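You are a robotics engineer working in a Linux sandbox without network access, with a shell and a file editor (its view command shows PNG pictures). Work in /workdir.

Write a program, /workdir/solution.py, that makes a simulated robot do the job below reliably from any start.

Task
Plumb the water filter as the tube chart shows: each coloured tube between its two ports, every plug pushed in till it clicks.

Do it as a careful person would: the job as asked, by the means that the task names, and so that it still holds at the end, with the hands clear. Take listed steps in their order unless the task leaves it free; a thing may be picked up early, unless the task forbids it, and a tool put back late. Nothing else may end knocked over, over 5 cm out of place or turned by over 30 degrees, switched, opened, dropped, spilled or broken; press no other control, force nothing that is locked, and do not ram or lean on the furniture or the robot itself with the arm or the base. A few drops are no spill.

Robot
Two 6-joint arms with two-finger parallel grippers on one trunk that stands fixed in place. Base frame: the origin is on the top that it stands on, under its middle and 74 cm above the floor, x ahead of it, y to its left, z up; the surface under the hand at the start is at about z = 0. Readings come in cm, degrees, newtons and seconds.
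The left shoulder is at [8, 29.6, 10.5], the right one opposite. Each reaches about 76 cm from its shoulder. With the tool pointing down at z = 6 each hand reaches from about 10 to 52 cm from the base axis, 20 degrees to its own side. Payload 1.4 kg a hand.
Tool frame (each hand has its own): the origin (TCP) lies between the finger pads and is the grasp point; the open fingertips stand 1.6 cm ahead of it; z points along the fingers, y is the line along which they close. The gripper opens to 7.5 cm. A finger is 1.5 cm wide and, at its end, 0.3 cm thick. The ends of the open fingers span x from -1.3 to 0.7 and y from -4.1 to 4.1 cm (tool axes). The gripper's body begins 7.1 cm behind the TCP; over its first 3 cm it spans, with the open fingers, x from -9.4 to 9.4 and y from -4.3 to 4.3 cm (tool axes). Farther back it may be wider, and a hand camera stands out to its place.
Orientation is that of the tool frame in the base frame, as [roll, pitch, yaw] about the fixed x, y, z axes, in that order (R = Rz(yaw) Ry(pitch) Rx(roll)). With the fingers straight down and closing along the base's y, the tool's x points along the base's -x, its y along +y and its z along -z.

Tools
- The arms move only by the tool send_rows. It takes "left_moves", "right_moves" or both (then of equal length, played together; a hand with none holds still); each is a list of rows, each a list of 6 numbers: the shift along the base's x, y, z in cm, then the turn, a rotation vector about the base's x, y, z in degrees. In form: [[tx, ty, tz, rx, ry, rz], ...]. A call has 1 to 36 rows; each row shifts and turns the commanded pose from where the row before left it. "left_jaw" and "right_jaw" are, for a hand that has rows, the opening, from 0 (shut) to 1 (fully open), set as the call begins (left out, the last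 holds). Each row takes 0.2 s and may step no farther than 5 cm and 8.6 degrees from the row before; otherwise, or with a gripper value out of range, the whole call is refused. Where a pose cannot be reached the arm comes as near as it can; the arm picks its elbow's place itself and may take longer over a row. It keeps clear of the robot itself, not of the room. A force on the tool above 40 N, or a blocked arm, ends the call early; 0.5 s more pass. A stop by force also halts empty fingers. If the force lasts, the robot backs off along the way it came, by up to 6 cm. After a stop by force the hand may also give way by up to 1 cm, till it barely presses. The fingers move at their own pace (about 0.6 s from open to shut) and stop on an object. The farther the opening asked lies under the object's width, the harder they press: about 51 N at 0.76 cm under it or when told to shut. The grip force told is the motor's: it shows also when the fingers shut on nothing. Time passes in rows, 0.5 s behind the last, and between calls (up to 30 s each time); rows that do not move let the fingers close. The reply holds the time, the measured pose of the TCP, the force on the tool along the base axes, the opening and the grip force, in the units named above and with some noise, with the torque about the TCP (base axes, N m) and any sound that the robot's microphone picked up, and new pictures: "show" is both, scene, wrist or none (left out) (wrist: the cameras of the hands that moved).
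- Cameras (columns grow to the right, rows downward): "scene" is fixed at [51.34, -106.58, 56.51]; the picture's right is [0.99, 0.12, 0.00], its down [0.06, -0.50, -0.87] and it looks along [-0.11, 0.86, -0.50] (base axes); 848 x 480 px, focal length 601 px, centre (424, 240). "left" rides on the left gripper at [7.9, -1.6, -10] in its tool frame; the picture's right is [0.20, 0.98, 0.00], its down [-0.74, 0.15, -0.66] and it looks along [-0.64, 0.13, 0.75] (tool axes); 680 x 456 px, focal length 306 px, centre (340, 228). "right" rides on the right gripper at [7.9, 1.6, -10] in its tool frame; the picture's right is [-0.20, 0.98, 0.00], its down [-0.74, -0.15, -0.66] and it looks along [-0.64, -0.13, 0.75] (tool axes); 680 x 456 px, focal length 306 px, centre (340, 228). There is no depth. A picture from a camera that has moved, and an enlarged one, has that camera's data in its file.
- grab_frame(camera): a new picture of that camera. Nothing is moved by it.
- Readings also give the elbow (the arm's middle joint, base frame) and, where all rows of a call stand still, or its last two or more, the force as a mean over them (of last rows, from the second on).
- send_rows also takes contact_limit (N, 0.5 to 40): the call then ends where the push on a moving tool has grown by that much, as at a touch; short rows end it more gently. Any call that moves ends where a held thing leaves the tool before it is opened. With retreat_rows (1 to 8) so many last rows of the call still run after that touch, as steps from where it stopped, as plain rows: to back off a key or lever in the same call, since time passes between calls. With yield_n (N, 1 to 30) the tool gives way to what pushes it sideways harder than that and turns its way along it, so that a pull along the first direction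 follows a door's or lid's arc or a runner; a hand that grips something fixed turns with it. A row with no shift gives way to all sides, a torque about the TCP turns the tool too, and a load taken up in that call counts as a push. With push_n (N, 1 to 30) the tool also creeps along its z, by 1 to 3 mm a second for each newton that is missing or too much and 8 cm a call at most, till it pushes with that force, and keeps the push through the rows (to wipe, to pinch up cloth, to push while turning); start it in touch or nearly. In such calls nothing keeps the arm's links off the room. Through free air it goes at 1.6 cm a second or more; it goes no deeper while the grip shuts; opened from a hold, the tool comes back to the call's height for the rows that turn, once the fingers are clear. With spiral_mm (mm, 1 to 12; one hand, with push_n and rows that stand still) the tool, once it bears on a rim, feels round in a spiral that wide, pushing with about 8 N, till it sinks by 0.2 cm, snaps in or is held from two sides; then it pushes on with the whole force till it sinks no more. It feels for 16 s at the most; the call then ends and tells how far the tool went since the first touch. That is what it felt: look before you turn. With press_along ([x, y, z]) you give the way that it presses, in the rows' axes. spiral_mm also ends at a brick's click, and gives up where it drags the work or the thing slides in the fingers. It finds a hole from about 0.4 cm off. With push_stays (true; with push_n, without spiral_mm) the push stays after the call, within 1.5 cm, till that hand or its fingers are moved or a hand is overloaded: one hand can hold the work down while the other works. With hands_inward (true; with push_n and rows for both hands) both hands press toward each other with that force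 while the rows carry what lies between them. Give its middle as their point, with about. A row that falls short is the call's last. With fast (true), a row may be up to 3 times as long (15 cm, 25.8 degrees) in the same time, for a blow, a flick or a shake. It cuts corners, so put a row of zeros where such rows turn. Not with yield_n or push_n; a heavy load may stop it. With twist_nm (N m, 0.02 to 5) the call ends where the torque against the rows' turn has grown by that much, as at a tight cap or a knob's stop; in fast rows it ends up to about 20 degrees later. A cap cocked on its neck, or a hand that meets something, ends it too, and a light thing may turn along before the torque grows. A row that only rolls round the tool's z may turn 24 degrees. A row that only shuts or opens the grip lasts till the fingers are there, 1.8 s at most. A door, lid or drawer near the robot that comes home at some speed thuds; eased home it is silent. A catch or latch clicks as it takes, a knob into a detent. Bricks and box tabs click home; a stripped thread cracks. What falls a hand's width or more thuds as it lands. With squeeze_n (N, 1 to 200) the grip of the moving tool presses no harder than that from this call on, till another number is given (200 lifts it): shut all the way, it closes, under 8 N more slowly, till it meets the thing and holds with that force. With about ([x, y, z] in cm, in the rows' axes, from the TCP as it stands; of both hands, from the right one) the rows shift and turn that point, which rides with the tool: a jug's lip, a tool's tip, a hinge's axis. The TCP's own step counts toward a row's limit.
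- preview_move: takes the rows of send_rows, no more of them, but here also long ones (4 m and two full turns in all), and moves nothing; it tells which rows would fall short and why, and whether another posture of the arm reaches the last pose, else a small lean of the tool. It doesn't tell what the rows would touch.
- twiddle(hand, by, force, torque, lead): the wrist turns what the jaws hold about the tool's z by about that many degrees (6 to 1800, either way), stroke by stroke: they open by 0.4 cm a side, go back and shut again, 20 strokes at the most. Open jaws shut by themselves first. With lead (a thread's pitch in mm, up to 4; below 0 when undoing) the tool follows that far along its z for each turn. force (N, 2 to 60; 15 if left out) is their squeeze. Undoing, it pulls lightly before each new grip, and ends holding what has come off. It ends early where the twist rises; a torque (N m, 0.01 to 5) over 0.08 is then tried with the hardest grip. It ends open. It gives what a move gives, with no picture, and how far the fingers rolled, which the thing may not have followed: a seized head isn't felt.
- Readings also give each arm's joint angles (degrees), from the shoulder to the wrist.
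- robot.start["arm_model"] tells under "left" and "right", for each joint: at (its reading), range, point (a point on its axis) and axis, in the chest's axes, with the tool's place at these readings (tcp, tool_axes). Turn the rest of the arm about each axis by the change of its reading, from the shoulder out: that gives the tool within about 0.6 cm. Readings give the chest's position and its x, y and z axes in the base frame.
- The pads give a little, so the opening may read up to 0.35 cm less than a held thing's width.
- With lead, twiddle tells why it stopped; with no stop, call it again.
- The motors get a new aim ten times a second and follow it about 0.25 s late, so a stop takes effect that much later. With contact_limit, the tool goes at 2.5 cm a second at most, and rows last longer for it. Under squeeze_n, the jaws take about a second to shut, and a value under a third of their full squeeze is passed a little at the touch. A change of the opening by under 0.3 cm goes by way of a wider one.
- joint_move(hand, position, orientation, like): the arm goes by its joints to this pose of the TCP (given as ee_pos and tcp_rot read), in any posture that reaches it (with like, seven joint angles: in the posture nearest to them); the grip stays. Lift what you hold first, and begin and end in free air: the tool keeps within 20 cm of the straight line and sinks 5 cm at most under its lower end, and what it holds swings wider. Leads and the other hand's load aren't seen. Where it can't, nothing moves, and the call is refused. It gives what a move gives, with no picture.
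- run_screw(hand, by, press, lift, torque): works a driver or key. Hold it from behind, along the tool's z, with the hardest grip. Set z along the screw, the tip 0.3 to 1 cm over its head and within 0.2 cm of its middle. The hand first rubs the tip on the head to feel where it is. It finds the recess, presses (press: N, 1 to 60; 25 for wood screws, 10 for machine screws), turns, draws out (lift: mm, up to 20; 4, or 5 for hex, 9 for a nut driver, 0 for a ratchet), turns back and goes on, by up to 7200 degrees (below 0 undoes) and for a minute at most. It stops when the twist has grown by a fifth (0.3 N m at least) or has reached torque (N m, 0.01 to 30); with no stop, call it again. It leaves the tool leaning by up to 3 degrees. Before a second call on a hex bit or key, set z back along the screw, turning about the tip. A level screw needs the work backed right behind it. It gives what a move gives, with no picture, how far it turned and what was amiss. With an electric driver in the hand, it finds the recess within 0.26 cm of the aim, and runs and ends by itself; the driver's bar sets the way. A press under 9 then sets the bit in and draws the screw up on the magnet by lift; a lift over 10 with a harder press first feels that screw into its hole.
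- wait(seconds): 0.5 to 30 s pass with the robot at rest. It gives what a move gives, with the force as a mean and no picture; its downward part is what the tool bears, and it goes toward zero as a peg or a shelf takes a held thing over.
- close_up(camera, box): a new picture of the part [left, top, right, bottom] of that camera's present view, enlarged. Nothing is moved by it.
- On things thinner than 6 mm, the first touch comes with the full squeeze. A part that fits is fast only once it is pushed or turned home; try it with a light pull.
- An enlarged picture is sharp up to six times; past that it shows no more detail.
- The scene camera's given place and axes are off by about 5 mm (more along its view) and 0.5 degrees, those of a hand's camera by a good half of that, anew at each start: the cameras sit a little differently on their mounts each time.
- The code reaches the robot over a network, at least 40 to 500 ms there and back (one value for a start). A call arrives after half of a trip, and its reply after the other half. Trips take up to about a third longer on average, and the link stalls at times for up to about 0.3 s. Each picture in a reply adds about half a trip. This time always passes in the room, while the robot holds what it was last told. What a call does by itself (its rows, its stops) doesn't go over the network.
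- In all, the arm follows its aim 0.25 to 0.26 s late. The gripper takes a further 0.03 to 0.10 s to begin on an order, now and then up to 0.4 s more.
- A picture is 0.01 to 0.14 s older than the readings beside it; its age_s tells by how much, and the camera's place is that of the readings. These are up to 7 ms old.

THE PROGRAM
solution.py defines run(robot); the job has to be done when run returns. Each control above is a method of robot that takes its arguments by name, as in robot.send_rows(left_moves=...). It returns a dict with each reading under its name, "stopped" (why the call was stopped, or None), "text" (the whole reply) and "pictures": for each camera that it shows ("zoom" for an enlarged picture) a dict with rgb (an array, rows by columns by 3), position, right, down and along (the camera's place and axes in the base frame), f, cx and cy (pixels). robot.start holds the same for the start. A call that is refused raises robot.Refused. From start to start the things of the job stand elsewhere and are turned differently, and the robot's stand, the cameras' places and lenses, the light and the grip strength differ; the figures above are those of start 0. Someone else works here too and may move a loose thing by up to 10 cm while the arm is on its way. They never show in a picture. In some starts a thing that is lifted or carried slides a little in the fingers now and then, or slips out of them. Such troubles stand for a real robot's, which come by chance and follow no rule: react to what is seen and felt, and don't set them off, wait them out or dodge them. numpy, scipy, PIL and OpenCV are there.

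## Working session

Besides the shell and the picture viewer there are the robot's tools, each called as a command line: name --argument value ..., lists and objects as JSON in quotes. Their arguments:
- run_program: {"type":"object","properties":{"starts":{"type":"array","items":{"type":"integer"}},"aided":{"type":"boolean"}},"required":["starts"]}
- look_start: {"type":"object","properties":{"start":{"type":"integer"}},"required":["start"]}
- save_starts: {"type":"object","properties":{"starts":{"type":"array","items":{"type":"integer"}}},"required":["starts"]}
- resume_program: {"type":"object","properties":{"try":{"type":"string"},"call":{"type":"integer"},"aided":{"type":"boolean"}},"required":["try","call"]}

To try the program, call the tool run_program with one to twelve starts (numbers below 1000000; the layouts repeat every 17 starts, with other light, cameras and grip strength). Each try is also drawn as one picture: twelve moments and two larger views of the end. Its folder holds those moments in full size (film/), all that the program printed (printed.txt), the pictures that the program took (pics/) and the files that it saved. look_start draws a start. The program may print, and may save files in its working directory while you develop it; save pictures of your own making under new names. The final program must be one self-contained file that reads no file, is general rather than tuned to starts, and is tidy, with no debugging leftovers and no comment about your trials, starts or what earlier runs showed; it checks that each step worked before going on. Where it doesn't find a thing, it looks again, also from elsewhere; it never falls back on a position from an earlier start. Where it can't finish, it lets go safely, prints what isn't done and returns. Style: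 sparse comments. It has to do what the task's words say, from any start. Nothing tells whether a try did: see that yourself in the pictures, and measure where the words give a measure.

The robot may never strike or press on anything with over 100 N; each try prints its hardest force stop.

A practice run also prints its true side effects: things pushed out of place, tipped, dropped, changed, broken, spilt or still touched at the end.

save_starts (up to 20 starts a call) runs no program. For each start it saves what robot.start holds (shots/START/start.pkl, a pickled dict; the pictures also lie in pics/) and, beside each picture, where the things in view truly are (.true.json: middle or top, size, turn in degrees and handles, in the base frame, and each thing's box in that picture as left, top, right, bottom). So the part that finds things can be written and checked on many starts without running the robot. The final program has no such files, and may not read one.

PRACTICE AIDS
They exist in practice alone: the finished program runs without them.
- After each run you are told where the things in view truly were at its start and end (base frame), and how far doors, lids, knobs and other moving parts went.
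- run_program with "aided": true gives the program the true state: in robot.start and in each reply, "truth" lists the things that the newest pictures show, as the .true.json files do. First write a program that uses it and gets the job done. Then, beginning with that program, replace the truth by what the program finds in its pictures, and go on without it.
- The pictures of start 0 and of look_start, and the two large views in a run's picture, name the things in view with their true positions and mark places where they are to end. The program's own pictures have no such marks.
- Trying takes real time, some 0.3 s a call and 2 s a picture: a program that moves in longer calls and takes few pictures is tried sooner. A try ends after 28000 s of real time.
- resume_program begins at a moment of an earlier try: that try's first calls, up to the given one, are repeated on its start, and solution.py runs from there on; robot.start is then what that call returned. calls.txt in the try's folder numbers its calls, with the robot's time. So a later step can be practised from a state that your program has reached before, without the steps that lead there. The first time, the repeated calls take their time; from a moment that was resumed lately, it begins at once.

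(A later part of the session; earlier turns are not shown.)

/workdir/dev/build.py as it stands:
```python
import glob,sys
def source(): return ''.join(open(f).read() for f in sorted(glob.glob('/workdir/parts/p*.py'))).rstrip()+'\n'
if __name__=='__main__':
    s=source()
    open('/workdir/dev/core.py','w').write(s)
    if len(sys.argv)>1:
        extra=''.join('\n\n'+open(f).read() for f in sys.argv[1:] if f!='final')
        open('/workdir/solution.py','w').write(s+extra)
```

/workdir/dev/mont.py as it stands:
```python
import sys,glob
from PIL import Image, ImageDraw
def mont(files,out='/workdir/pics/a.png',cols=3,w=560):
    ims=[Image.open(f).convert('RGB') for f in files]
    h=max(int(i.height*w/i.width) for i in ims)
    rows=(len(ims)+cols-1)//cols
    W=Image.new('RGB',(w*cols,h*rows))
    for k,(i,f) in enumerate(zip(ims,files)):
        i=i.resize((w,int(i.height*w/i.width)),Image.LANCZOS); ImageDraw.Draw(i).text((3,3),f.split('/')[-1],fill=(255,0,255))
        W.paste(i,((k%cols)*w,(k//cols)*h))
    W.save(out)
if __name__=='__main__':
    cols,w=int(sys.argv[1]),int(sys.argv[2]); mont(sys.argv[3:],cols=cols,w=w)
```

```bash
cd /workdir; cat parts/p5*.py; cat dev/wrap.py; cat dev/g7.py; cat dev/g3.py
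```

```text
# Hue and its tolerance, least saturation, and the chroma from which on a colour counts a little and fully
HUES = {'red': (3, 20, 0.25, 0.2, 0.6), 'orange': (25, 18, 0.45, 0.27, 0.65), 'yellow': (51, 22, 0.2, 0.18, 0.7),
        'green': (130, 55, 0.1, 0.05, 0.32), 'blue': (224, 22, 0.25, 0.1, 0.5)}
COLOURS = [*HUES, 'black']
RING = heading(np.arange(0, 360, 45.))[:, :2]
BALL = unit(np.stack(grid(*[[-1, -0.4, 0.4, 1]] * 3), 1))


def ramp(value, low, high):
    return np.clip((value - low) / (high - low), 0, 1)


def plate_colour(views, board):
    rim = [(x, y, 0.5) for x in np.linspace(-12, 12, 13) for y in (-20, 20)]
    rim = apply(board, rim + [(x, y, 0.5) for x in (-12.1, 12.1) for y in np.linspace(-20, 20, 13)])
    seen = np.concatenate([view.sample(view.pixels(), view.project(rim)[None])[0] for view in views])
    seen = seen[np.isfinite(seen).all(1)]
    return np.median(seen[seen.sum(1) >= np.median(seen.sum(1))], 0)


def tint(view, colour, white):
    """The view's picture in four layers: how much each pixel looks like a colour, and its balanced rgb."""
    rgb = cv2.GaussianBlur(view.rgb.astype(np.float32), (0, 0), np.clip(view.f / 700, 0.6, 2)) / np.float32(white)
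    hue, saturation, value = cv2.split(cv2.cvtColor(rgb, cv2.COLOR_RGB2HSV))
    if colour == 'black':
        like = np.clip(1.15 - np.hypot(saturation / 0.42, np.maximum(value - 0.4, 0) / 0.45), 0, 1)
    else:
        middle, tolerance, pale, weak, full = HUES[colour]
        like = (ramp(abs(wrap(hue - middle)), tolerance, 0.4 * tolerance) * ramp(saturation, pale, pale + 0.18)
                * ramp(saturation * value, weak, full))
    layers = np.dstack([like, rgb]).astype(np.float32)
    layers[view.hidden > 0] = np.nan
    return layers


def plug_outline(eye, middle, axis):
    """Points on the outlines of plugs as seen from an eye, their outward normals and their weights."""
    toward = eye - middle
    height = (toward * axis).sum(-1, keepdims=True)
    radial = toward - height * axis
    far = norm(radial)[:, None]
    u, v = unit(radial)[:, None], np.cross(axis, unit(radial))[:, None]
    graze = np.arccos(PLUG_RADIUS / np.maximum(far, PLUG_RADIUS))
    side_on = far / norm(toward)[:, None]
    flank = np.tile(np.r_[np.linspace(-0.95, 0.95, 5), -1.72], (len(middle), 2))
    arc = np.linspace(-0.85, 0.85, 8)
    facing, behind = graze * arc, np.pi + (np.pi - graze) * arc
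    phi = np.c_[graze * np.repeat([-1, 1], 6), np.where(height > PLUG_FRONT, behind, facing),
                np.where(height < -PLUG_FRONT, behind, facing)]
    along = np.c_[flank, np.full_like(facing, PLUG_FRONT), np.full_like(facing, -PLUG_FRONT - 0.03)]
    radius = np.where(along < -1.5, 0.46, PLUG_RADIUS)
    out = np.cos(phi)[..., None] * u + np.sin(phi)[..., None] * v
    points = middle[:, None] + along[..., None] * axis[:, None] + radius[..., None] * out
    tangent = np.cross(axis[:, None], out)
    tangent[:, :12] = axis[:, None]
    normal = unit(np.cross(tangent, points - eye))
    normal *= np.sign((normal * (points - middle[:, None])).sum(-1, keepdims=True))
    weight = np.ones_like(phi)
    weight[:, :12] = np.where(flank < -1.5, ramp(side_on, 0.72, 0.85), side_on)
    weight[:, 20:] = 1 - ramp(side_on, 0.25, 0.5) * np.maximum(abs(np.sin(phi[:, 20:])) < 0.7, ramp(side_on, 0.6, 0.8))
    return points, normal, weight


def plug_match(shots, middle, axis, blur):
    """How well plugs at these poses fit each of the tinted views (about 1 at best)."""
    scores = []
    for view, layers in shots:
        eye = view.camera[:3, 3]
        points, normal, weight = plug_outline(eye, middle, axis)
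        pixel = norm(middle.mean(0) - eye) / view.f
        edge = 0
        for depth in (max(blur, 1.6 * pixel), max(0.4 * blur, 0.8 * pixel)):
            inner, outer = (view.sample_at(layers, points + k * depth * normal) for k in (-1, 1))
            step = np.minimum(abs(inner - outer)[..., 1:].max(-1) / 0.25, 1)
            edge = edge + np.nan_to_num(0.35 * (inner - outer)[..., 0] + 0.15 * step * (0.3 + 0.7 * inner[..., 0]), nan=0.1)
        spine = middle[:, None] + np.array([-3.2, -2.6, -2.0, -1.0, 0, 0.8, 1.9, 2.35])[:, None] * axis[:, None]
        seen = view.sample_at(layers, spine)
        like, stem = np.nan_to_num(seen[..., 0], nan=0.4), seen[:, 6:, 1:]
        grey = np.nan_to_num(ramp(np.ptp(stem, axis=2), 0.16, 0.06) * ramp(stem.mean(2), 0.4, 0.6), nan=0.3)
        side_on = ramp(norm(np.cross(unit(eye - middle), axis)), 0.3, 0.6)
        scores.append(0.7 * (edge * weight).sum(1) / weight.sum(1) + 0.1 * like[:, 3:6].mean(1)
                      + 0.12 * side_on * (like[:, :3].mean(1) + (grey - like[:, 6:]).mean(1)))
    return np.array(scores)


def fit_plug(shots, middle, axis, spread, frame=np.eye(3), pull=0.0):
    """The best plug near a guess, within a spread of shifts and turns in a frame; and its match in each view."""
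    rng = np.random.default_rng(1)
    mean, cover = np.zeros(6), np.eye(6)

    def placed(v):
        return middle + (v * spread)[:, :3] @ frame.T, turn((v * spread)[:, 3:] @ frame.T) @ axis

    for blur in (0.35, 0.25, 0.2, 0.15, 0.12, 0.1, 0.08, 0.07, 0.06):
        v = rng.multivariate_normal(mean, cover, 200)
        elite = v[np.argsort(pull * (v * v).sum(1) - plug_match(shots, *placed(v), blur).mean(0))[:22]]
        mean, cover = elite.mean(0), 0.15 * cover + 1.2 * (elite - mean).T @ (elite - mean) / len(elite)
    middle, axis = placed(mean[None])
    return middle[0], axis[0], plug_match(shots, middle, axis, 0.25)[:, 0]


def sharp_edges(view):
    """Two layers with the cosine and sine of twice the direction of each sharp edge, strong or faint."""
    size = view.f / 1480
    light = np.log(view.rgb.astype(np.float32) + 25)
    light = 3 * light - 2 * light.mean(2, keepdims=True)
    light = cv2.GaussianBlur(light, (0, 0), 1.2 * size) - cv2.GaussianBlur(light, (0, 0), 4 * size)
    slope = (cv2.Sobel(light, -1, 1, 0) + 1j * cv2.Sobel(light, -1, 0, 1)) * size / 8
    energy = (abs(slope) ** 2).sum(2)
    edges = (slope ** 2).sum(2) / (cv2.GaussianBlur(energy, (0, 0), 3 * size) + 0.3 * energy + 1e-4)
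    return np.dstack([edges.real, edges.imag]).astype(np.float32)


def rim_pattern(view, middle, axis, closing):
    """Pixels on the rims of plugs seen from behind between the fingers, and the edges to be expected there."""
    along, radius = np.repeat([[PLUG_REAR, PLUG_REAR, -1.19, 1.09], [0.42, 0.48, 0.745, 0.745]], 36, 1)
    phi = np.radians(np.arange(144) * 10.)[:, None]
    across = unit(np.cross(axis, closing))[:, None]
    out = np.cos(phi) * across + np.sin(phi) * np.cross(axis[:, None], across)
    points = middle[:, None] + along[:, None] * axis[:, None] + radius[:, None] * out
    bore, neck, shoulder, front = np.split((unit(view.camera[:3, 3] - points) * out).sum(-1), 4, 1)
    weight = np.c_[0.7 + 0 * bore, 1 + 0 * neck, ramp(shoulder, 0.015, -0.015) + 0.4 * ramp(shoulder, 0.02, 0.06),
                   ramp(front, -0.015, 0.015)] * (abs(np.sin(phi[:, 0])) * radius < 0.63) / 36
    uv = view.project(points)
    x, y = unit(view.project(points + 0.01 * np.cross(axis[:, None], out)) - uv).transpose(2, 0, 1)
    return uv, weight[..., None] * np.stack([y * y - x * x, -2 * x * y], -1)


def held_plug(view, tool, grip):
    """How a plug sits in the fingers (middle and axis in the tool's axes), and how well that matches."""
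    R, pivot = tool[:3, :3], grip[0] - 1.2 * grip[1]
    ways = np.array([np.cross([0, 1, 0], grip[1]), [0, 1, 0], unit(pivot - apply(inverse(tool), view.camera[:3, 3]))])
    scale = view.project(apply(tool, pivot + ways[:2])) - view.project(apply(tool, pivot))
    edges, best = sharp_edges(view), np.zeros(5)

    def placed(v):
        axis = turn(v[:, 3:] @ ways[1::-1]) @ grip[1]
        return pivot + v[:, :3] @ ways + 1.2 * axis, axis

    for size, counts in ((1, (18, 9, 1, 14, 0)), (0.4, (3, 3, 2, 3, 3)), (0.2, (2, 2, 2, 2, 2))):
        steps = [size * step * np.arange(-n, n + 1) for step, n in zip((0.033, 0.033, 0.5, 1.5, 1.5), counts)]
        shifts, poses = np.stack(grid(*steps[:2], 0, 0, 0), 1), best + np.stack(grid(0, 0, *steps[2:]), 1)
        middle, axis = placed(poses)
        blurred = cv2.GaussianBlur(edges, (0, 0), (0.6 + 1.4 * size) * view.f / 1480)
        match = np.array([np.einsum('spk,pk->s', view.sample(blurred, uv + (shifts[:, :2] @ scale)[:, None], 0), pattern)
                          for uv, pattern in zip(*rim_pattern(view, apply(tool, middle), axis @ R.T, R[:, 1]))])
        tried = (poses[:, None] + shifts).reshape(-1, 5)
        k = (match.ravel() - 0.02 * ((tried / [0.3, 0.15, 0.6, 8, 2]) ** 2).sum(1)).argmax()
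        best = tried[k]
    return tuple(part[0] for part in placed(best[None])), match.ravel()[k]


def likeness_at(shots, points):
    """Each view's likeness at the points (rows, columns, 3); nan where it doesn't see them."""
    return np.array([view.sample_at(layers[..., 0], points) for view, layers in shots])


def average(values, axis=0):
    return np.nansum(values, axis) / (np.isfinite(values).sum(axis) + 0.1)


def plug_spots(shots, points, count, combine):
    """Those of the points (rows, columns, 3) where the colour is as thick as a plug and no thicker."""
    points = points[combine(likeness_at(shots, points)) > 0.35]
    points = points[::1 + len(points) // 30000]
    if not len(points):
        return []
    thick = []
    for view, layers in shots:
        uv, scale = view.project(points), view.f / norm(points - view.camera[:3, 3])[:, None, None]
        core, around = (view.sample(layers[..., 0], uv[:, None] + r * scale * RING) for r in (0.55, 1.5))
        thick.append(np.sort(core, 1)[:, :4].mean(1) + 0 * core.sum(1) - np.sort(np.nan_to_num(around, nan=0.4), 1)[:, :5].mean(1))
    thick, spots = combine(np.array(thick) + 0 * likeness_at(shots, points[None])[:, 0]), []
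    while len(spots) < count and thick.max() > 0.12:
        spots.append(points[thick.argmax()])
        thick[norm(points - spots[-1]) < 1.2] = 0
    return spots


def distinct(found, least):
    plugs = []
    for middle, axis, score in sorted(found, key=lambda plug: -plug[2]):
        if score > least and all(1.3 < norm(middle - other[0]) < 20 and score > 0.7 * other[2] for other in plugs):
            plugs.append((middle, axis, score))
    return plugs[:2]


def table_grid(centre, reach, step, height):
    x, y = np.meshgrid(*[np.arange(-reach, reach, step)] * 2, indexing='ij')
    return np.stack([x + centre[0], y + centre[1], np.full_like(x, height)], -1)


def lying_plugs(shots, centre, reach, least=0.45):
    """The one or two plugs that lie on the table, as (middle, axis, match)."""
    found = []
    for spot in plug_spots(shots, table_grid(centre, reach, 0.3, PLUG_RADIUS), 6, average):
        near = sorted((s for s in shots if s[0].sees(spot)), key=lambda s: norm(s[0].camera[:3, 3] - spot))[:3]
        if near:
            yaw, along = grid(np.arange(0, 360, 12.), [-0.7, 0, 0.7])
            middles = spot + along[:, None] * heading(yaw)
            k = plug_match(near, middles, heading(yaw), 0.35).mean(0).argmax()
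            middle, axis, match = fit_plug(near, middles[k], heading(yaw[k]), [0.3, 0.3, 0, 0, 0, 8])
            found.append((middle, axis, match.mean()))
    return distinct(found, least)


def raised_plugs(shots, room, centre, reach, hanging):
    """The loose plugs near a point, in any pose, that two views or more show."""
    space = np.concatenate([table_grid(centre, reach, 0.35, z) for z in np.arange(0.75, 10.5, 0.35)])
    found, rng = [], np.random.default_rng(2)

    def fits(middles, axes):
        inside = room.firm_distance(middles[:, None] + np.array([-1, 0.8, 2.2])[:, None] * axes[:, None]) - [0.4, 0.4, -0.2]
        return np.minimum(inside.min(1), 0) + 0.1 * hanging * (-axes[:, 2] - 1) - 0.3 * np.maximum(middles[:, 2] - 9.5, 0)

    for spot in plug_spots(shots, space, 6, lambda v: np.sort(np.nan_to_num(v, nan=0.3), 0)[-2:][0]):
        axes = unit(rng.normal(size=(900, 3)) - hanging * UP)
        middles = spot + rng.uniform(-1, 1, (900, 1)) * axes
        k = (plug_match(shots, middles, axes, 0.35).mean(0) + 0.5 * fits(middles, axes)).argmax()
        middle, axis, match = fit_plug(shots, middles[k], axes[k], [0.3, 0.3, 0.3, 8, 8, 8])
        found.append((middle, axis, np.sort(match)[-2:][0] + 0.5 * fits(middle[None], axis[None])[0]))
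    return distinct(found, 0.33)


def tube_trace(shots, plugs):
    """Points, a centimetre or so apart, on the lying tube that starts at these plugs."""
    points = table_grid(plugs[0][0], 22, 0.25, TUBE_RADIUS + 0.1)
    like = average(likeness_at(shots, points)).astype(np.float32)
    ridge = like - cv2.morphologyEx(like, cv2.MORPH_OPEN, np.ones((11, 11))) > 0.3
    parts = ndimage.label(ndimage.binary_dilation(ridge, iterations=2))[0]
    own = parts[np.min([norm(points - middle + 2 * axis) for middle, axis, _ in plugs], 0) < 1]
    points = points[ridge & np.isin(parts, own[own > 0])]
    return points[np.unique(np.round(points / 1.2), axis=0, return_index=True)[1]]


def chart_points(u, w):
    lean = np.radians(CHART_LEAN)
    return np.stack([w * np.sin(lean), u, 0.2 + w * np.cos(lean)], -1)


def read_chart(views, board, white):
    """The chart's pose and the two ports that it gives each colour; or None."""
    dots = chart_points(0.78 * PORT_XYZ[:, 1], 0.69 * PORT_XYZ[:, 0] + 18.06)
    patch = chart_points(*(0.4 * np.r_[[[0, 0]], RING[::2]]).T) - chart_points(*np.zeros(2))
    spots = (dots[:, None] + patch).reshape(-1, 3)
    views = [view for view in views if apply(inverse(board), view.camera[:3, 3])[0] < 15]
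    shots = [[(view, tint(view, colour, white)[..., :1].copy()) for view in views] for colour in COLOURS]

    def colours(places):
        points = apply(board @ pose(turn(places[:, 2:] * UP), places * [1, 1, 0]), spots)
        seen = np.array([average(likeness_at(s, points)) for s in shots])
        return seen.reshape(len(COLOURS), len(places), 12, -1).mean(3)

    def score(places):
        like = colours(places)
        return like.max(0).mean(1) + np.sort(like, 2)[..., -2:].mean((0, 2))

    places = np.stack(grid(np.arange(12, 28, 0.8), np.arange(-15, 15, 0.8), np.arange(-15, 16, 3.)), 1)
    for size in (1, 0.4):
        places = places[score(places).argmax()] + size * np.stack(grid(*[np.linspace(-1, 1, 7)] * 3), 1) * [0.6, 0.6, 2]
    best = places[score(places).argmax()]
    like = colours(best[None])[:, 0]
    ports = {colour: np.flatnonzero(like.argmax(0) == k) for k, colour in enumerate(COLOURS)}
    if like.max(0).min() < 0.3 or any(len(pair) != 2 for pair in ports.values()):
        return None
    return board @ flat_pose(*best), ports


def filter_view(view, room):
    """A copy of a view that knows what the filter covers, with the plugs that are in place hidden."""
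    view, eye = copy.copy(view), view.camera[:3, 3]
    view.hidden, view.depth = view.hidden.copy(), np.full(view.hidden.shape, 999, np.float32)
    balls = np.concatenate([np.c_[np.linspace(row[:3], row[3:6], 12), np.full(12, row[6] - 0.1)] for row in room.filter_rods()])
    for ball in balls[np.argsort(-norm(balls[:, :3] - eye))]:
        if (ball[:3] - eye) @ view.camera[:3, 2] > 2 * ball[3]:
            hull = cv2.convexHull(view.project(ball[:3] + ball[3] * BALL).astype(np.int32))
            cv2.fillConvexPoly(view.depth, hull, float(norm(ball[:3] - eye)))
    for k in room.plugged:
        seat = apply(room.cal.board, PORT_XYZ[k])
        view.hide(np.r_[seat + 0.5 * UP + 0.95 * BALL, seat + 2.4 * UP + 0.9 * BALL])
    return view


def table_view(view, room):
    """A copy of a view with the filter, the chart and the robot hidden."""
    view = copy.copy(view)
    view.hidden = view.hidden.copy()
    view.hide(apply(room.cal.board, np.stack(grid([-12.5, 12.5], [-20.5, 20.5], [0, 0.5]), 1)))
    for row in np.concatenate([room.filter_rods(), room.robot]):
        view.hide(np.maximum(np.r_[row[:3] + row[6] * BALL, row[3:6] + row[6] * BALL], [-99, -99, 0]))
    if room.chart is not None:
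        face = chart_points(*grid([-CHART_HALF, CHART_HALF], np.linspace(0, CHART_HEIGHT, 9)))
        view.hide(apply(room.chart, face), 2)
    return view


# ---- development wrapper ----
import pickle, time, os, json, traceback, functools
np.set_printoptions(precision=2, suppress=True, linewidth=220)
LOG = open('log.txt', 'w', buffering=1)
class Rec:
    def __init__(s, rb, n=0): s.rb, s.start, s.n, s.Refused, s.t, s.truth, s.keep = rb, rb.start, n, rb.Refused, 0, None, []
    def __getattr__(s, name):
        def f(**k):
            s.n += 1; r = getattr(s.rb, name)(**k); s.t = r.get('time', s.t); s.truth = r.get('truth', s.truth) if r.get('pictures') else s.truth
            extra = [l[:150] for l in r.get('text', '').split('\n') if not l.startswith(('left_', 'right_', 'chest', 'time', 'right joints', 'left joints', 'stops so far', 'stopped in'))]
            if name == 'send_rows':
                rows = k.get('right_moves', k.get('left_moves'))
                s.keep.append((s.n, k, {a: b for a, b in r.items() if a not in ('pictures', 'truth')}))
                if extra or r['stopped']: say('   !', (r['stopped'] or '')[:110], extra, 'F', r['right_wrist_force'], 'at', r['right_ee_pos'])
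            return r
        return f
R = None; DEPTH = [0]; DATA = []
T0 = time.time(); LIMIT = dict(setbacks=12, time=2600)
class Abort(Exception): pass
def say(*a): print('%4d %4.0f' % (R.n, R.t), ' ' * DEPTH[0], *a, file=LOG)
def short(v):
    if isinstance(v, Tube): return v.colour
    if isinstance(v, (View, Room)): return '.'
    if isinstance(v, np.ndarray): return str(v[:3, 3] if v.shape == (4, 4) else v) if v.size <= 16 else 'arr%s' % (v.shape,)
    if isinstance(v, (list, tuple)): return '(' + ' '.join(short(k) for k in v[:6]) + ')'
    if isinstance(v, dict): return '{' + ' '.join('%s:%s' % (a, short(b)) for a, b in list(v.items())[:2]) + '}'
    if isinstance(v, (float, np.floating)): return '%.2f' % v
    return str(v)[:20]
def spy(owner, name, args=True, after=None):
    f = getattr(owner, name) if isinstance(owner, type) else owner[name]
    @functools.wraps(f)
    def g(*a, **k):
        t = time.process_time()
        if args == 'pre': say('>', name, short(a[1:]))
        DEPTH[0] += 1
        try: r = f(*a, **k)
        except Setback as e: DEPTH[0] -= 1; say('x', name, e); raise
        DEPTH[0] -= 1
        t = time.process_time() - t
        if args != 'pre' or r is not None or after: say('<', name, short(a[1:]) if args is True else '', '=', short(r) if name != 'pick_options' else '', after(a, r) if after else '', '[%.1fs]' % t if t > .5 else '')
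        return r
    setattr(owner, name, g) if isinstance(owner, type) else owner.__setitem__(name, g)
def true_plugs(colour):
    T = R.truth
    if T is None: return ''
    T = T['things'] if isinstance(T, dict) else T
    return ' '.join('%s y%.0f t%s' % (t['centre'], t['yaw'], t.get('tilt')) for t in T if t['name'] == colour + ' tube plug')
def keep_view(a, r):
    v = copy.copy(r); v.rgb = v.hidden = None; DATA.append(('view', R.n, v, JOB.cal.tool(r.q), r.hidden.any(), R.truth)); r.n = R.n
    return ''
def note(kind):
    def f(a, r):
        shots = a[0] if isinstance(a[0], list) else [(a[0], None)]
        DATA.append((kind, R.n, [(getattr(v, 'n', None), v.camera) for v, _ in shots], CUR[0], [k for k in a[1:] if not isinstance(k, Room)], r, R.truth)); return true_plugs(CUR[0])
    return f
CUR = ['-']; SETBACKS = [0]; HOLE = [None]
def install():
    cv2.setNumThreads(1)
    G = globals()
    for n in ('find_free', 'find_raised', 'take', 'take_hanging', 'lay_down', 'seat', 'hang_back', 'let_go', 'inspect', 'lift'): spy(Job, n, 'pre')
    spy(Job, 'push_home', False, lambda a, r: '')
    def where(j):
        d = apply(j.arm.tool, j.tip()) - HOLE[0]; y = j.arm.tool[:3, 1]
        return 'f %.2f s %.2f F %s T %s w %s' % (d @ np.cross(UP, y), d @ y, j.arm.state.get('right_mean force'), j.arm.state['right_torque'], j.arm.gap)
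    spy(Job, 'depth', False, lambda a, r: where(a[0]))
    def hole(a, r): HOLE[0] = r; return 'off %s' % (r - a[0].port(a[2]))
    spy(Job, 'sight_hole', True, hole); spy(Job, 'follow_filter', False, lambda a, r: a[0].cal.values[19:])
    spy(Arm, 'settle', False, lambda a, r: 'err %s rot %s' % (apply(a[0].tool, a[2] if len(a) > 2 else [0, 0, 0]) - apply(a[1], a[2] if len(a) > 2 else [0, 0, 0]), turn_vector(a[0].tool[:3, :3] @ a[1][:3, :3].T)))
    spy(Arm, 'grip'); spy(Arm, 'travel', True, lambda a, r: 'err %s' % (a[0].posture() - a[1]))
    f = Arm.view
    def view(s, p): r = f(s, p); keep_view(None, r); return r
    Arm.view = view
    sg = G['second_grasp']
    def second(*a):
        r = sg(*a)
        if len(a[3]) == 3: say('second_grasp', short(r))
        return r
    G['second_grasp'] = second
    for n in ('lying_plugs', 'raised_plugs'): spy(G, n, False, note(n))
    spy(G, 'held_plug', False, lambda a, r: 'from %s th %.1f -> %.1f ' % (a[2][0], slant_of(a[2]), slant_of(r[0])) + note('held_plug')(a, r))
    spy(G, 'pick_options', False, lambda a, r: [(round(float(o[0]), 2), int(o[1]), int(o[3]), int(o[4]), int(o[5])) for o in r[:5]]); spy(G, 'lay_way', False) if 0 else None
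    for n in ('first_ports', 'read_chart'): spy(G, n, False)
    spy(G, 'calibrate', False, lambda a, r: a[0].values)
    ff = G['fit_plug']
    def fp(*a, **k):
        r = ff(*a, **k)
        if len(a) == 5: say('confirm', short(r), 'from', short(a[1:3]), true_plugs(CUR[0])); note('confirm')(a, r)
        return r
    G['fit_plug'] = fp
    lg = Job.let_go
    def let_go(s, tube): SETBACKS[0] += 1; return lg(s, tube)
    Job.let_go = let_go
    st = Job.step
    def step(s, tube):
        CUR[0] = tube.colour; say('== step', tube.colour, tube.seated, 'cpu %.0f real %.0f' % (time.process_time(), time.time() - T0))
        if SETBACKS[0] >= LIMIT['setbacks'] or R.t > LIMIT['time']: raise Abort
        rb, state = s.arm.robot, s.arm.state; s.arm.robot = None
        pickle.dump(_plain(s, rb), open('state_%d.pkl' % R.n, 'wb')); s.arm.robot = rb
        st(s, tube)
    Job.step = step
def _plain(j, rb):
    return dict(white=j.white, tubes=[vars(t) for t in j.tubes], cal=vars(j.cal), room={k: v for k, v in vars(j.room).items() if k not in ('cal', 'robot')}, start={k: v for k, v in rb.start.items()})
_run = run; _Job = Job.__init__; JOB = None
def run(robot):
    global R
    resume = json.load(open('/workdir/dev/resume.json')) if os.path.exists('/workdir/dev/resume.json') else None
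    R = Rec(robot, resume['call'] if resume else 0); install()
    def init(s, rb):
        global JOB
        JOB = s
        if not resume:
            _Job(s, rb); me = json.load(open('/workdir/dev/plan.json')).get(os.getcwd().split('start')[-1], {})
            if me.get('order'):
                sv = s.survey
                def survey(): sv(); s.tubes = [t for c in me['order'] for t in s.tubes if t.colour == c]
                s.survey = survey
            if me.get('exec'): s.plumb = lambda: exec(open('/workdir/dev/' + me['exec']).read(), dict(globals(), job=s))
            return
        S = pickle.load(open('/workdir/runs/%s/state_%d.pkl' % (resume['try'], resume['call']), 'rb')); now = rb.start; rb.start = S['start']; _Job(s, rb)
        s.arm.state = now if 'right_ee_pos' in now else rb.wait(seconds=.5)
        s.white = S['white']; vars(s.cal).update(S['cal']); vars(s.room).update(S['room']); s.room.plugged = {p for t in S['tubes'] for p in t['seated']}
        for d in S['tubes']: t = Tube(d['colour'], d['ports']); vars(t).update(d); t.plan = None; s.tubes.append(t)
        s.survey = lambda: None
        if resume.get('exec'): s.plumb = lambda: exec(open('/workdir/dev/' + resume['exec']).read(), dict(globals(), job=s))
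        if resume.get('only'): s.plumb = lambda: [s.step(t) for t in s.tubes if t.colour in resume['only'] for _ in range(resume.get('steps', 6)) if len(t.seated) < 2]
    Job.__init__ = init
    try: _run(R)
    except Abort: print('aborted')
    except Exception: traceback.print_exc(file=LOG); print(traceback.format_exc()[-600:])
    finally:
        for d in DATA:
            if d[0] == 'view': d[2].__class__ = type('V', (), {}); 
        pickle.dump(dict(data=[(d[0], d[1], vars(d[2]), *d[3:]) if d[0] == 'view' else d for d in DATA], rows=R.keep, white=JOB.white, values=JOB.cal.values), open('data.pkl', 'wb'))
        import resource; print('time %.0f calls %d cpu %.0f real %.0f mem %d' % (R.t, R.n, time.process_time(), time.time() - T0, resource.getrusage(0).ru_maxrss / 1000))
from g3 import *
for s in (list(map(int,sys.argv[1:])) or sorted(W)):
  for order in (1,-1):
    room,L=world(s); cal=room.cal; out=''; tot=0
    for c,ports in list(CH.items())[::order]:
        ln=L[c]; plan=first_ports(room,c,np.array(ports),ln)
        if not plan: out+=' | %s NONE'%c[:3]
        else:
            side=max(plan,key=plan.get); r,p,b=plan[side]; tot+=r
            seat=apply(cal.board,PORT_XYZ[p])+PLUG_FRONT*UP; away=side*room.across(b); rest=rest_places(room,seat,away)
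            ends=end_ease(room,apply(cal.board,PORT_XYZ[sum(ports)-p]),c); g=second_grasp(room,c,seat,(rest[0],unit(-UP-.15*away)),ln,ends)
            out+=' | %s %.1f p%d b%d %s %.1f %d b%d'%(c[:3],r,p,wrap(b),''.join('CL'[int(k[2]<7)] for k in rest),g[0],g[1],wrap(g[3]))
        a,b=apply(room.cal.board,PORT_XYZ[ports])+1.15*UP; room.tubes[c]=arch_rods(a,b,-UP,ln); room.plugged|=set(ports)
    print(s,'%.0f'%cal.values[21],order,'%.1f'%tot,out,flush=True)
from t1 import *
cals=pickle.load(open('cals.pkl','rb')); W=pickle.load(open('world.pkl','rb'))
CH={'red':[0,11],'orange':[1,10],'yellow':[2,9],'green':[3,8],'black':[4,7],'blue':[5,6]}
def world(s):
    cal=cals[s][1]; room=Room(cal,PARKED); room.chart=W[s][1]; L={}
    for c,(pl,tr) in W[s][2].items():
        room.tubes[c]=np.concatenate([np.c_[tr,tr,np.full(len(tr),.5)]]+[plug_rod(*p[:2]) for p in pl]); L[c]=norm(tr-pl[0][0]).max()-.7
    room.span_table(); return room,L
if __name__=='__main__':
  for s,c in ((2,'yellow'),(5,'orange'),(6,'red'),(9,'red')):
    room,L=world(s); plugs=W[s][2][c][0]; print(s,c,[(p[0],p[1]) for p in plugs])
    theta, spin = grid(np.r_[np.arange(-130, -14, 5.), np.arange(60, 136, 5.)], np.arange(-180, 180, 15.))
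    for plug in plugs:
        T = grasps(plug[0], plug[1], theta, spin)
        askew = abs(T[:, 2, 1]) + np.maximum(T[:, 2, 2] + 0.3, 0)
        bonus = -2 * askew - abs(abs(theta) - 90) / 150
        rated = ease(room, pick_ways(T, LIFT), OPEN, (c,), 60, bonus)
        for k in np.argsort(-rated)[:6]: print('  ',theta[k],spin[k],'%.2f'%rated[k])
        for part in (theta > 0, theta < -75, (theta < 0) & (theta >= -75)):
            k = np.where(part, rated, -99).argmax()
            if rated[k]>-5:
              for side in (1,-1):
                P=places_to_lay(room,c,L[c],side,plug[0])
                print('   lay',theta[k],spin[k],side,len(P[0]),[ '%.2f'%lay_way(room,c,(*usual_grip(theta[k]),sd),P)[0] for sd in (1,-1)])
```

```bash
cd /workdir/dev; export OMP_NUM_THREADS=1 OPENBLAS_NUM_THREADS=1; python3 build.py; (time python3 g7.py 0 1 2 3 5 > /tmp/g7a.txt 2>&1) 2>/tmp/t7 & python3 g7.py 6 9 10 11 12 13 > /tmp/g7b.txt 2>&1; wait; cat /tmp/g7a.txt /tmp/g7b.txt /tmp/t7; ls ../runs | tail -20; ls ../shots; cat lg.sh
```

```text
0 44 1 7.0  | red 1.4 p11 b-10 CL 1.6 -35 b-130 | ora 0.6 p10 b-40 L -3.7 -20 b-180 | yel 0.6 p9 b-50 L -1.8 -30 b-40 | gre 1.1 p8 b-60 L -0.5 -40 b-70 | bla 1.1 p4 b-100 L 0.9 -40 b-60 | blu 2.2 p5 b-90 L 1.5 -40 b-90
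0 44 -1 11.8  | blu 2.2 p5 b-90 L 1.5 -40 b-90 | bla 3.0 p4 b160 C 1.9 -45 b160 | gre 2.4 p8 b-180 C 1.8 -40 b160 | yel 2.1 p9 b-180 C 1.1 -30 b170 | ora 1.0 p10 b-170 CL 0.3 -20 b-180 | red 1.3 p11 b-170 CL 1.6 -40 b-130
1 -9 1 14.5  | red 2.8 p11 b0 C 2.0 -45 b10 | ora 3.1 p1 b0 C 2.1 -40 b-10 | yel 2.5 p2 b0 C 1.9 -40 b-20 | gre 1.5 p3 b-30 L 0.7 -35 b-30 | bla 2.6 p7 b-40 L 1.5 -45 b-40 | blu 2.0 p5 b-60 L 1.5 -40 b-50
1 -9 -1 8.5  | blu 2.1 p6 b-180 L 1.8 -40 b-50 | bla 1.6 p7 b-170 L 1.0 -35 b-150 | gre 0.8 p8 b-160 L -0.5 -45 b-130 | yel 1.2 p2 b-110 L 1.5 -40 b-150 | ora 1.4 p1 b-110 L 1.5 -40 b-140 | red 1.3 p0 b-110 L 1.5 -40 b-130
2 -3 1 13.9  | red 3.0 p11 b0 C 2.0 -45 b10 | ora 3.1 p1 b0 C 2.1 -40 b-10 | yel 2.5 p2 b0 C 2.0 -40 b-20 | gre 1.2 p8 b-40 L -0.6 -40 b-30 | bla 2.2 p7 b-40 L 1.2 -45 b-40 | blu 1.8 p5 b-60 L 1.5 -40 b-60
2 -3 -1 9.0  | blu 2.2 p6 b-180 L 1.6 -40 b-50 | bla 1.7 p7 b-170 L 0.8 -35 b-160 | gre 1.5 p8 b-170 CL 1.7 -45 b-140 | yel 0.9 p9 b-150 L -0.9 -30 b-120 | ora 1.4 p1 b-100 L 1.5 -40 b-140 | red 1.3 p0 b-110 L 1.5 -40 b-130
3 41 1 9.9  | red 1.7 p11 b-10 CL 1.9 -40 b-20 | ora 1.3 p10 b-30 L -0.8 -30 b-30 | yel 1.3 p2 b-40 L 0.6 -35 b-40 | gre 1.3 p8 b-50 L -0.4 -35 b-50 | bla 1.8 p4 b-70 L 1.0 -45 b-60 | blu 2.5 p5 b-70 L 1.5 -40 b-70
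3 41 -1 14.2  | blu 2.7 p6 b160 L 1.7 -40 b-70 | bla 2.4 p4 b160 C 1.5 -45 b170 | gre 3.1 p8 b-180 C 2.1 -40 b170 | yel 2.9 p9 b-180 C 2.1 -40 b-160 | ora 2.0 p10 b-170 CL 2.1 -40 b-150 | red 1.0 p11 b-160 L 0.0 -35 b-120
5 -5 1 15.1  | red 3.0 p11 b0 C 2.0 -35 b-120 | ora 3.1 p1 b0 C 2.1 -40 b-10 | yel 2.6 p2 b0 C 2.0 -40 b-20 | gre 1.5 p8 b-30 L -0.9 -35 b-30 | bla 2.5 p4 b-30 C 2.0 -40 b-50 | blu 2.3 p5 b-60 L 1.5 -40 b-60
5 -5 -1 11.6  | blu 2.6 p6 b-180 L 1.8 -40 b-60 | bla 2.0 p7 b-180 L 1.1 -35 b-160 | gre 2.5 p8 b-180 C 2.0 -40 b-150 | yel 1.6 p9 b-170 CL 2.1 -40 b-130 | ora 1.4 p1 b-100 L 1.5 -40 b-150 | red 1.4 p0 b-110 L 1.6 -40 b-130
6 47 1 9.0  | red 2.3 p11 b-30 L 1.7 -40 b-150 | ora 1.5 p1 b-40 L 0.5 -35 b-40 | yel 1.2 p2 b-50 L -8.2 -40 b-50 | gre 1.1 p8 b-60 L -1.0 -35 b-60 | bla 0.6 p4 b-70 L -0.3 -35 b-70 | blu 2.3 p5 b-70 L 1.4 -40 b-70
6 47 -1 8.1  | blu 2.3 p5 b-70 L 1.4 -40 b-70 | bla -2.0 p4 b170 CL -8.4 -45 b170 | gre 2.6 p8 b-180 C 2.0 -40 b170 | yel 1.7 p2 b-180 C 1.1 -45 b-180 | ora 1.9 p10 b-170 CL 2.1 -40 b-160 | red 1.6 p0 b-150 L 1.1 -45 b-160
9 48 1 9.9  | red 2.2 p11 b-30 L 1.3 -40 b-130 | ora 1.3 p1 b-30 L 0.7 -35 b-40 | yel 1.1 p2 b-40 L 0.6 -35 b-50 | gre 1.3 p8 b-60 L -0.2 -40 b-60 | bla 1.6 p4 b-70 L 0.9 -45 b-60 | blu 2.5 p5 b-80 L 1.6 -40 b-80
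9 48 -1 15.5  | blu 2.6 p6 b160 L 1.6 -40 b-70 | bla 2.7 p4 b160 C 1.7 -45 b160 | gre 2.8 p8 b-180 C 2.1 -40 b170 | yel 3.1 p9 b-180 C 2.1 -40 b-170 | ora 2.7 p10 b-180 C 2.1 -40 b-150 | red 1.6 p11 b-170 CL 1.9 -35 b-130
10 3 1 13.8  | red 2.8 p11 b0 C 2.1 -40 b-130 | ora 2.9 p1 b0 C 2.1 -40 b-10 | yel 1.8 p2 b-10 CL 2.0 -40 b-20 | gre 1.6 p3 b-40 L 0.8 -35 b-40 | bla 2.2 p7 b-50 L 1.2 -45 b-50 | blu 2.5 p5 b-70 L 1.6 -40 b-60
10 3 -1 12.8  | blu 2.7 p6 b170 L 1.8 -40 b-70 | bla 2.5 p7 b-180 L 1.6 -45 b-60 | gre 2.9 p8 b-180 C 2.1 -40 b-160 | yel 1.8 p9 b-170 CL 2.0 -40 b-140 | ora 1.4 p1 b-110 L 1.5 -40 b-150 | red 1.4 p0 b-110 L 1.6 -40 b-140
11 45 1 9.5  | red 2.0 p11 b-30 L 1.1 -40 b-120 | ora 1.3 p1 b-40 L 0.3 -35 b-30 | yel 1.2 p2 b-60 L -5.2 -35 b-50 | gre 1.1 p3 b-60 L -0.2 -30 b-50 | bla 1.6 p4 b-70 L 0.8 -45 b-60 | blu 2.4 p5 b-70 L 1.4 -40 b-70
11 45 -1 14.3  | blu 2.7 p6 b160 L 1.7 -40 b-70 | bla 2.5 p4 b160 C 1.5 -45 b170 | gre 3.1 p8 b-180 C 2.1 -40 b170 | yel 2.9 p9 b-180 C 2.1 -40 b-170 | ora 2.1 p10 b-170 CL 2.1 -40 b-150 | red 1.1 p11 b-160 L -1.1 -25 b-130
12 -3 1 14.8  | red 2.9 p11 b0 C 2.0 -45 b10 | ora 3.1 p1 b0 C 2.1 -40 b-10 | yel 2.5 p2 b0 C 2.0 -40 b-20 | gre 1.5 p3 b-30 L 0.8 -35 b-30 | bla 2.4 p7 b-40 L 1.5 -45 b-50 | blu 2.5 p5 b-60 L 1.6 -40 b-60
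12 -3 -1 11.4  | blu 2.6 p6 b-180 L 1.8 -40 b-60 | bla 2.3 p7 b-180 L 1.4 -45 b-60 | gre 2.6 p8 b-180 C 2.1 -40 b-150 | yel 1.1 p9 b-160 L -0.7 -25 b-140 | ora 1.4 p1 b-110 L 1.5 -40 b-140 | red 1.4 p0 b-110 L 1.6 -40 b-130
13 45 1 8.7  | red 2.5 p11 b-30 L 1.7 -40 b-150 | ora 1.4 p1 b-40 L 0.3 -35 b-40 | yel 1.1 p2 b-50 L -8.4 -40 b-50 | gre 0.9 p3 b-60 L -0.5 -30 b-60 | bla 0.7 p4 b-70 L -0.1 -45 b-60 | blu 2.1 p5 b-70 L 1.2 -40 b-70
13 45 -1 10.8  | blu 2.3 p6 b170 L 1.8 -40 b-70 | bla 1.0 p4 b160 C 0.5 -45 b-60 | gre 2.7 p8 b-180 C 2.1 -40 b-180 | yel 1.9 p9 b-170 CL 2.1 -45 b-170 | ora 1.6 p10 b-170 CL 2.1 -40 b-160 | red 1.2 p0 b-150 L 0.9 -45 b-160

real	5m36.004s
user	3m53.646s
sys	0m50.732s
022_start6
022_start9
023_start0
023_start13
023_start2
023_start5
023_start6
023_start9
024_start11
024_start13
024_start2
024_start3
024_start5
024_start6
026_start17
026_start19
026_start22
026_start23
026_start26
026_start30
0
1
10
11
12
13
14
15
16
2
3
4
5
6
7
8
9
#!/bin/bash
# lg.sh RUN from to : condensed log
awk -v a=${2:-0} -v b=${3:-9999} '$1>=a && $1<=b' /workdir/runs/$1*/log.txt | grep -vE 'follow_filter|< settle|> lift|< find_free|< find_raised|> find_free|pick_options|< push_home|< grip \([23]|lying_plugs' | uniq | sed -E 's/np.int64//g; s/np.float64//g; s/\[ +/[/g; s/ +/ /g; s/ = None//; s/err \[[^]]*\] ?//; s/ T \[[^]]*\]//; s/from \(\[.*\]\) \[/| [/; s/the force on the tool changed.*\[\]/limit/; s/\[[0-9.]+s\]//' | cut -c1-${W:-210}
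```

```bash
cd /workdir/dev; grep -nE "== step| x |second_grasp" ../runs/026_start22/log.txt | cut -c1-150 | head -70; cat ../runs/026_start22/printed.txt | head -20
```

```text
9:  16   34  == step red [] cpu 35 real 133
27:  29  109  == step red [] cpu 47 real 239
51:  49  149  == step red [np.int64(11)] cpu 52 real 313
59:  53  154  second_grasp (2.14 -35.00 210.00 240.00)
75:  70  194  == step orange [] cpu 58 real 394
93:  84  235  == step orange [] cpu 70 real 477
110:  97  272  == step orange [] cpu 76 real 546
134: 118  313  == step orange [np.int64(1)] cpu 80 real 638
142: 122  319  second_grasp (1.09 -45.00 340.00 350.00)
153: 133  340  x seat its plug sits badly in the fingers
157: 137  351  == step orange [np.int64(1)] cpu 85 real 730
168: 143  368  second_grasp (-1.66 -15.00 40.00 220.00)
215: 219  503  x seat its plug did not go in
219: 221  508   x hang_back the hand was stopped
226: 227  519  == step orange [np.int64(1)] cpu 104 real 1314
240: 235  550  second_grasp (1.71 -30.00 300.00 350.00)
260: 261  603  == step yellow [] cpu 125 real 1491
278: 274  645  == step yellow [] cpu 140 real 1571
302: 296  694  == step yellow [np.int64(2)] cpu 147 real 1673
311: 300  701  second_grasp (2.02 -40.00 270.00 340.00)
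331: 323  750  == step green [] cpu 157 real 1797
349: 339  797  == step green [] cpu 170 real 1887
362: 347  817  x travel no free way
369: 353  864  == step green [] cpu 211 real 2038
400: 388  949  == step green [np.int64(8)] cpu 231 real 2229
408: 392  955  second_grasp (1.13 -25.00 80.00 330.00)
414: 399  972  x take_hanging the fingers closed behind its plug
418: 403  981  == step green [np.int64(8)] cpu 236 real 2300
426: 407  987  second_grasp (0.46 -25.00 100.00 330.00)
454: 444 1057  == step black [] cpu 245 real 2525
472: 457 1090  == step black [] cpu 252 real 2590
498: 481 1140  == step black [np.int64(4)] cpu 256 real 2715
506: 485 1146  second_grasp (1.89 -40.00 300.00 310.00)
522: 502 1179  == step blue [] cpu 261 real 2800
540: 516 1221  == step blue [] cpu 270 real 2879
564: 538 1269  == step blue [np.int64(5)] cpu 275 real 2996
572: 542 1276  second_grasp (1.84 -40.00 310.00 300.00)
orange tube: its plug sits badly in the fingers
orange tube: its plug did not go in
green tube: no free way
green tube: the fingers closed behind its plug
All tubes are plugged in.
time 1320 calls 564 cpu 280 real 3093 mem 596
```

```bash
cd /workdir/dev; cat pv.py; cat rl.py; cat near.py; ls ../runs/026_start22
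```

```text
# pv.py RUN n n n : pictures of these calls, ports drawn, hidden part darkened
from rl import *
from mont import mont
R=Run(sys.argv[1]); fs=[]
B=flat_pose(*R.D['values'][19:])
for n in map(int,sys.argv[2:]):
    v=R.view(n); im=v.rgb[...,::-1].copy(); 
    cs,_=cv2.findContours(v.hidden,cv2.RETR_LIST,cv2.CHAIN_APPROX_NONE); cv2.drawContours(im,cs,-1,(255,255,0),1)
    P=apply(B,PORT_XYZ)
    for k,(u,p) in enumerate(zip(v.project(P),P)):
        if abs(u).max()<2000: cv2.circle(im,tuple(np.int32(u)),2,(255,0,255),-1); cv2.putText(im,'%d %.0f'%(k,angle(v.camera[:3,3]-p,UP)),tuple(np.int32(u+8)),0,.4,(255,0,255))
    fs.append('/tmp/pv%d.png'%n); cv2.imwrite(fs[-1],im)
mont(fs,cols=2 if len(fs)<=4 else 3,w=680 if len(fs)<=4 else 520)
import pickle,sys,glob,os,numpy as np,cv2
from core import *
import core
np.set_printoptions(precision=2, suppress=True, linewidth=220)
class Run:
    def __init__(s,name):
        s.dir=glob.glob('/workdir/runs/%s*'%name)[0]
        class U(pickle.Unpickler):
            def find_class(self,m,n):
                if hasattr(core,n) and not m.startswith(('numpy','builtins')): return getattr(core,n)
                return super().find_class(m,n)
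        s.U=U
        s.D=U(open(s.dir+'/data.pkl','rb')).load(); s.white=s.D['white']
        pics=sorted((f for f in glob.glob(s.dir+'/pics/*.png') if not os.path.basename(f).startswith('000')),key=lambda f:int(os.path.basename(f).split('_')[0]))
        vs=[d for d in s.D['data'] if d[0]=='view']
        assert len(pics)>=len(vs),(len(pics),len(vs))
        s.files={d[1]:f for d,f in zip(vs,pics[-len(vs):])}; s.vs={d[1]:d for d in vs}
    def view(s,n,camera=None,hide=True):
        d=s.vs[n]; v=View.__new__(View); vars(v).update(d[2]); v.rgb=cv2.imread(s.files[n])[...,::-1].copy(); v.hidden=np.zeros(v.rgb.shape[:2],np.uint8); v.tool=d[3]; v.truth=d[5]
        if hide: hide_fingers(v,d[3])
        if camera is not None: v.camera=camera
        return v
    def items(s,kind): return [d for d in s.D['data'] if d[0]==kind]
    def state(s,n): return s.U(open(s.dir+'/state_%d.pkl'%n,'rb')).load()
def tplugs(truth,colour):
    T=truth['things'] if isinstance(truth,dict) else truth
    return [t for t in T if t['name']==colour+' tube plug']
# near.py RUN call : which spheres are nearest to firm things after that call
from rl import *
def world(R,n):
    ns=sorted(int(f.split('_')[-1][:-4]) for f in glob.glob(R.dir+'/state_*.pkl')); S=R.state(max(k for k in ns if k<=n))
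    cal=Calibration.__new__(Calibration); vars(cal).update(S['cal']); room=Room(cal,PARKED); vars(room).update(S['room']); return cal,room,S
if __name__=='__main__':
  R=Run(sys.argv[1])
  for n in map(int,sys.argv[2:]):
    cal,room,S=world(R,n); k,r=[(k,r) for m,k,r in R.D['rows'] if m==n][0]
    q=joints('right',reading_pose(r,'right')); T=cal.tool(q); c,rad,mg=body_spheres('right',q,T,r['right_grip_width'])
    d=room.firm_distance(c)-rad; print(n,'tcp',T[:3,3],'board',apply(inverse(cal.board),T[:3,3]),'z',T[:3,2]@cal.board[:3,:3],'q',q); print(r['text'][:700]); print(np.array(k['right_moves']))
    for i in np.argsort(d)[:4]: print('  ',apply(inverse(T),c[i]),rad[i],'d %.2f'%d[i],'at board',apply(inverse(cal.board),c[i]))
calls.txt
data.pkl
film
film.png
log.txt
pics
printed.txt
solution.py
state_118.pkl
state_137.pkl
state_16.pkl
state_227.pkl
state_261.pkl
state_274.pkl
state_29.pkl
state_296.pkl
state_323.pkl
state_339.pkl
state_353.pkl
state_388.pkl
state_403.pkl
state_444.pkl
state_457.pkl
state_481.pkl
state_49.pkl
state_502.pkl
state_516.pkl
state_538.pkl
state_70.pkl
state_84.pkl
state_97.pkl
```

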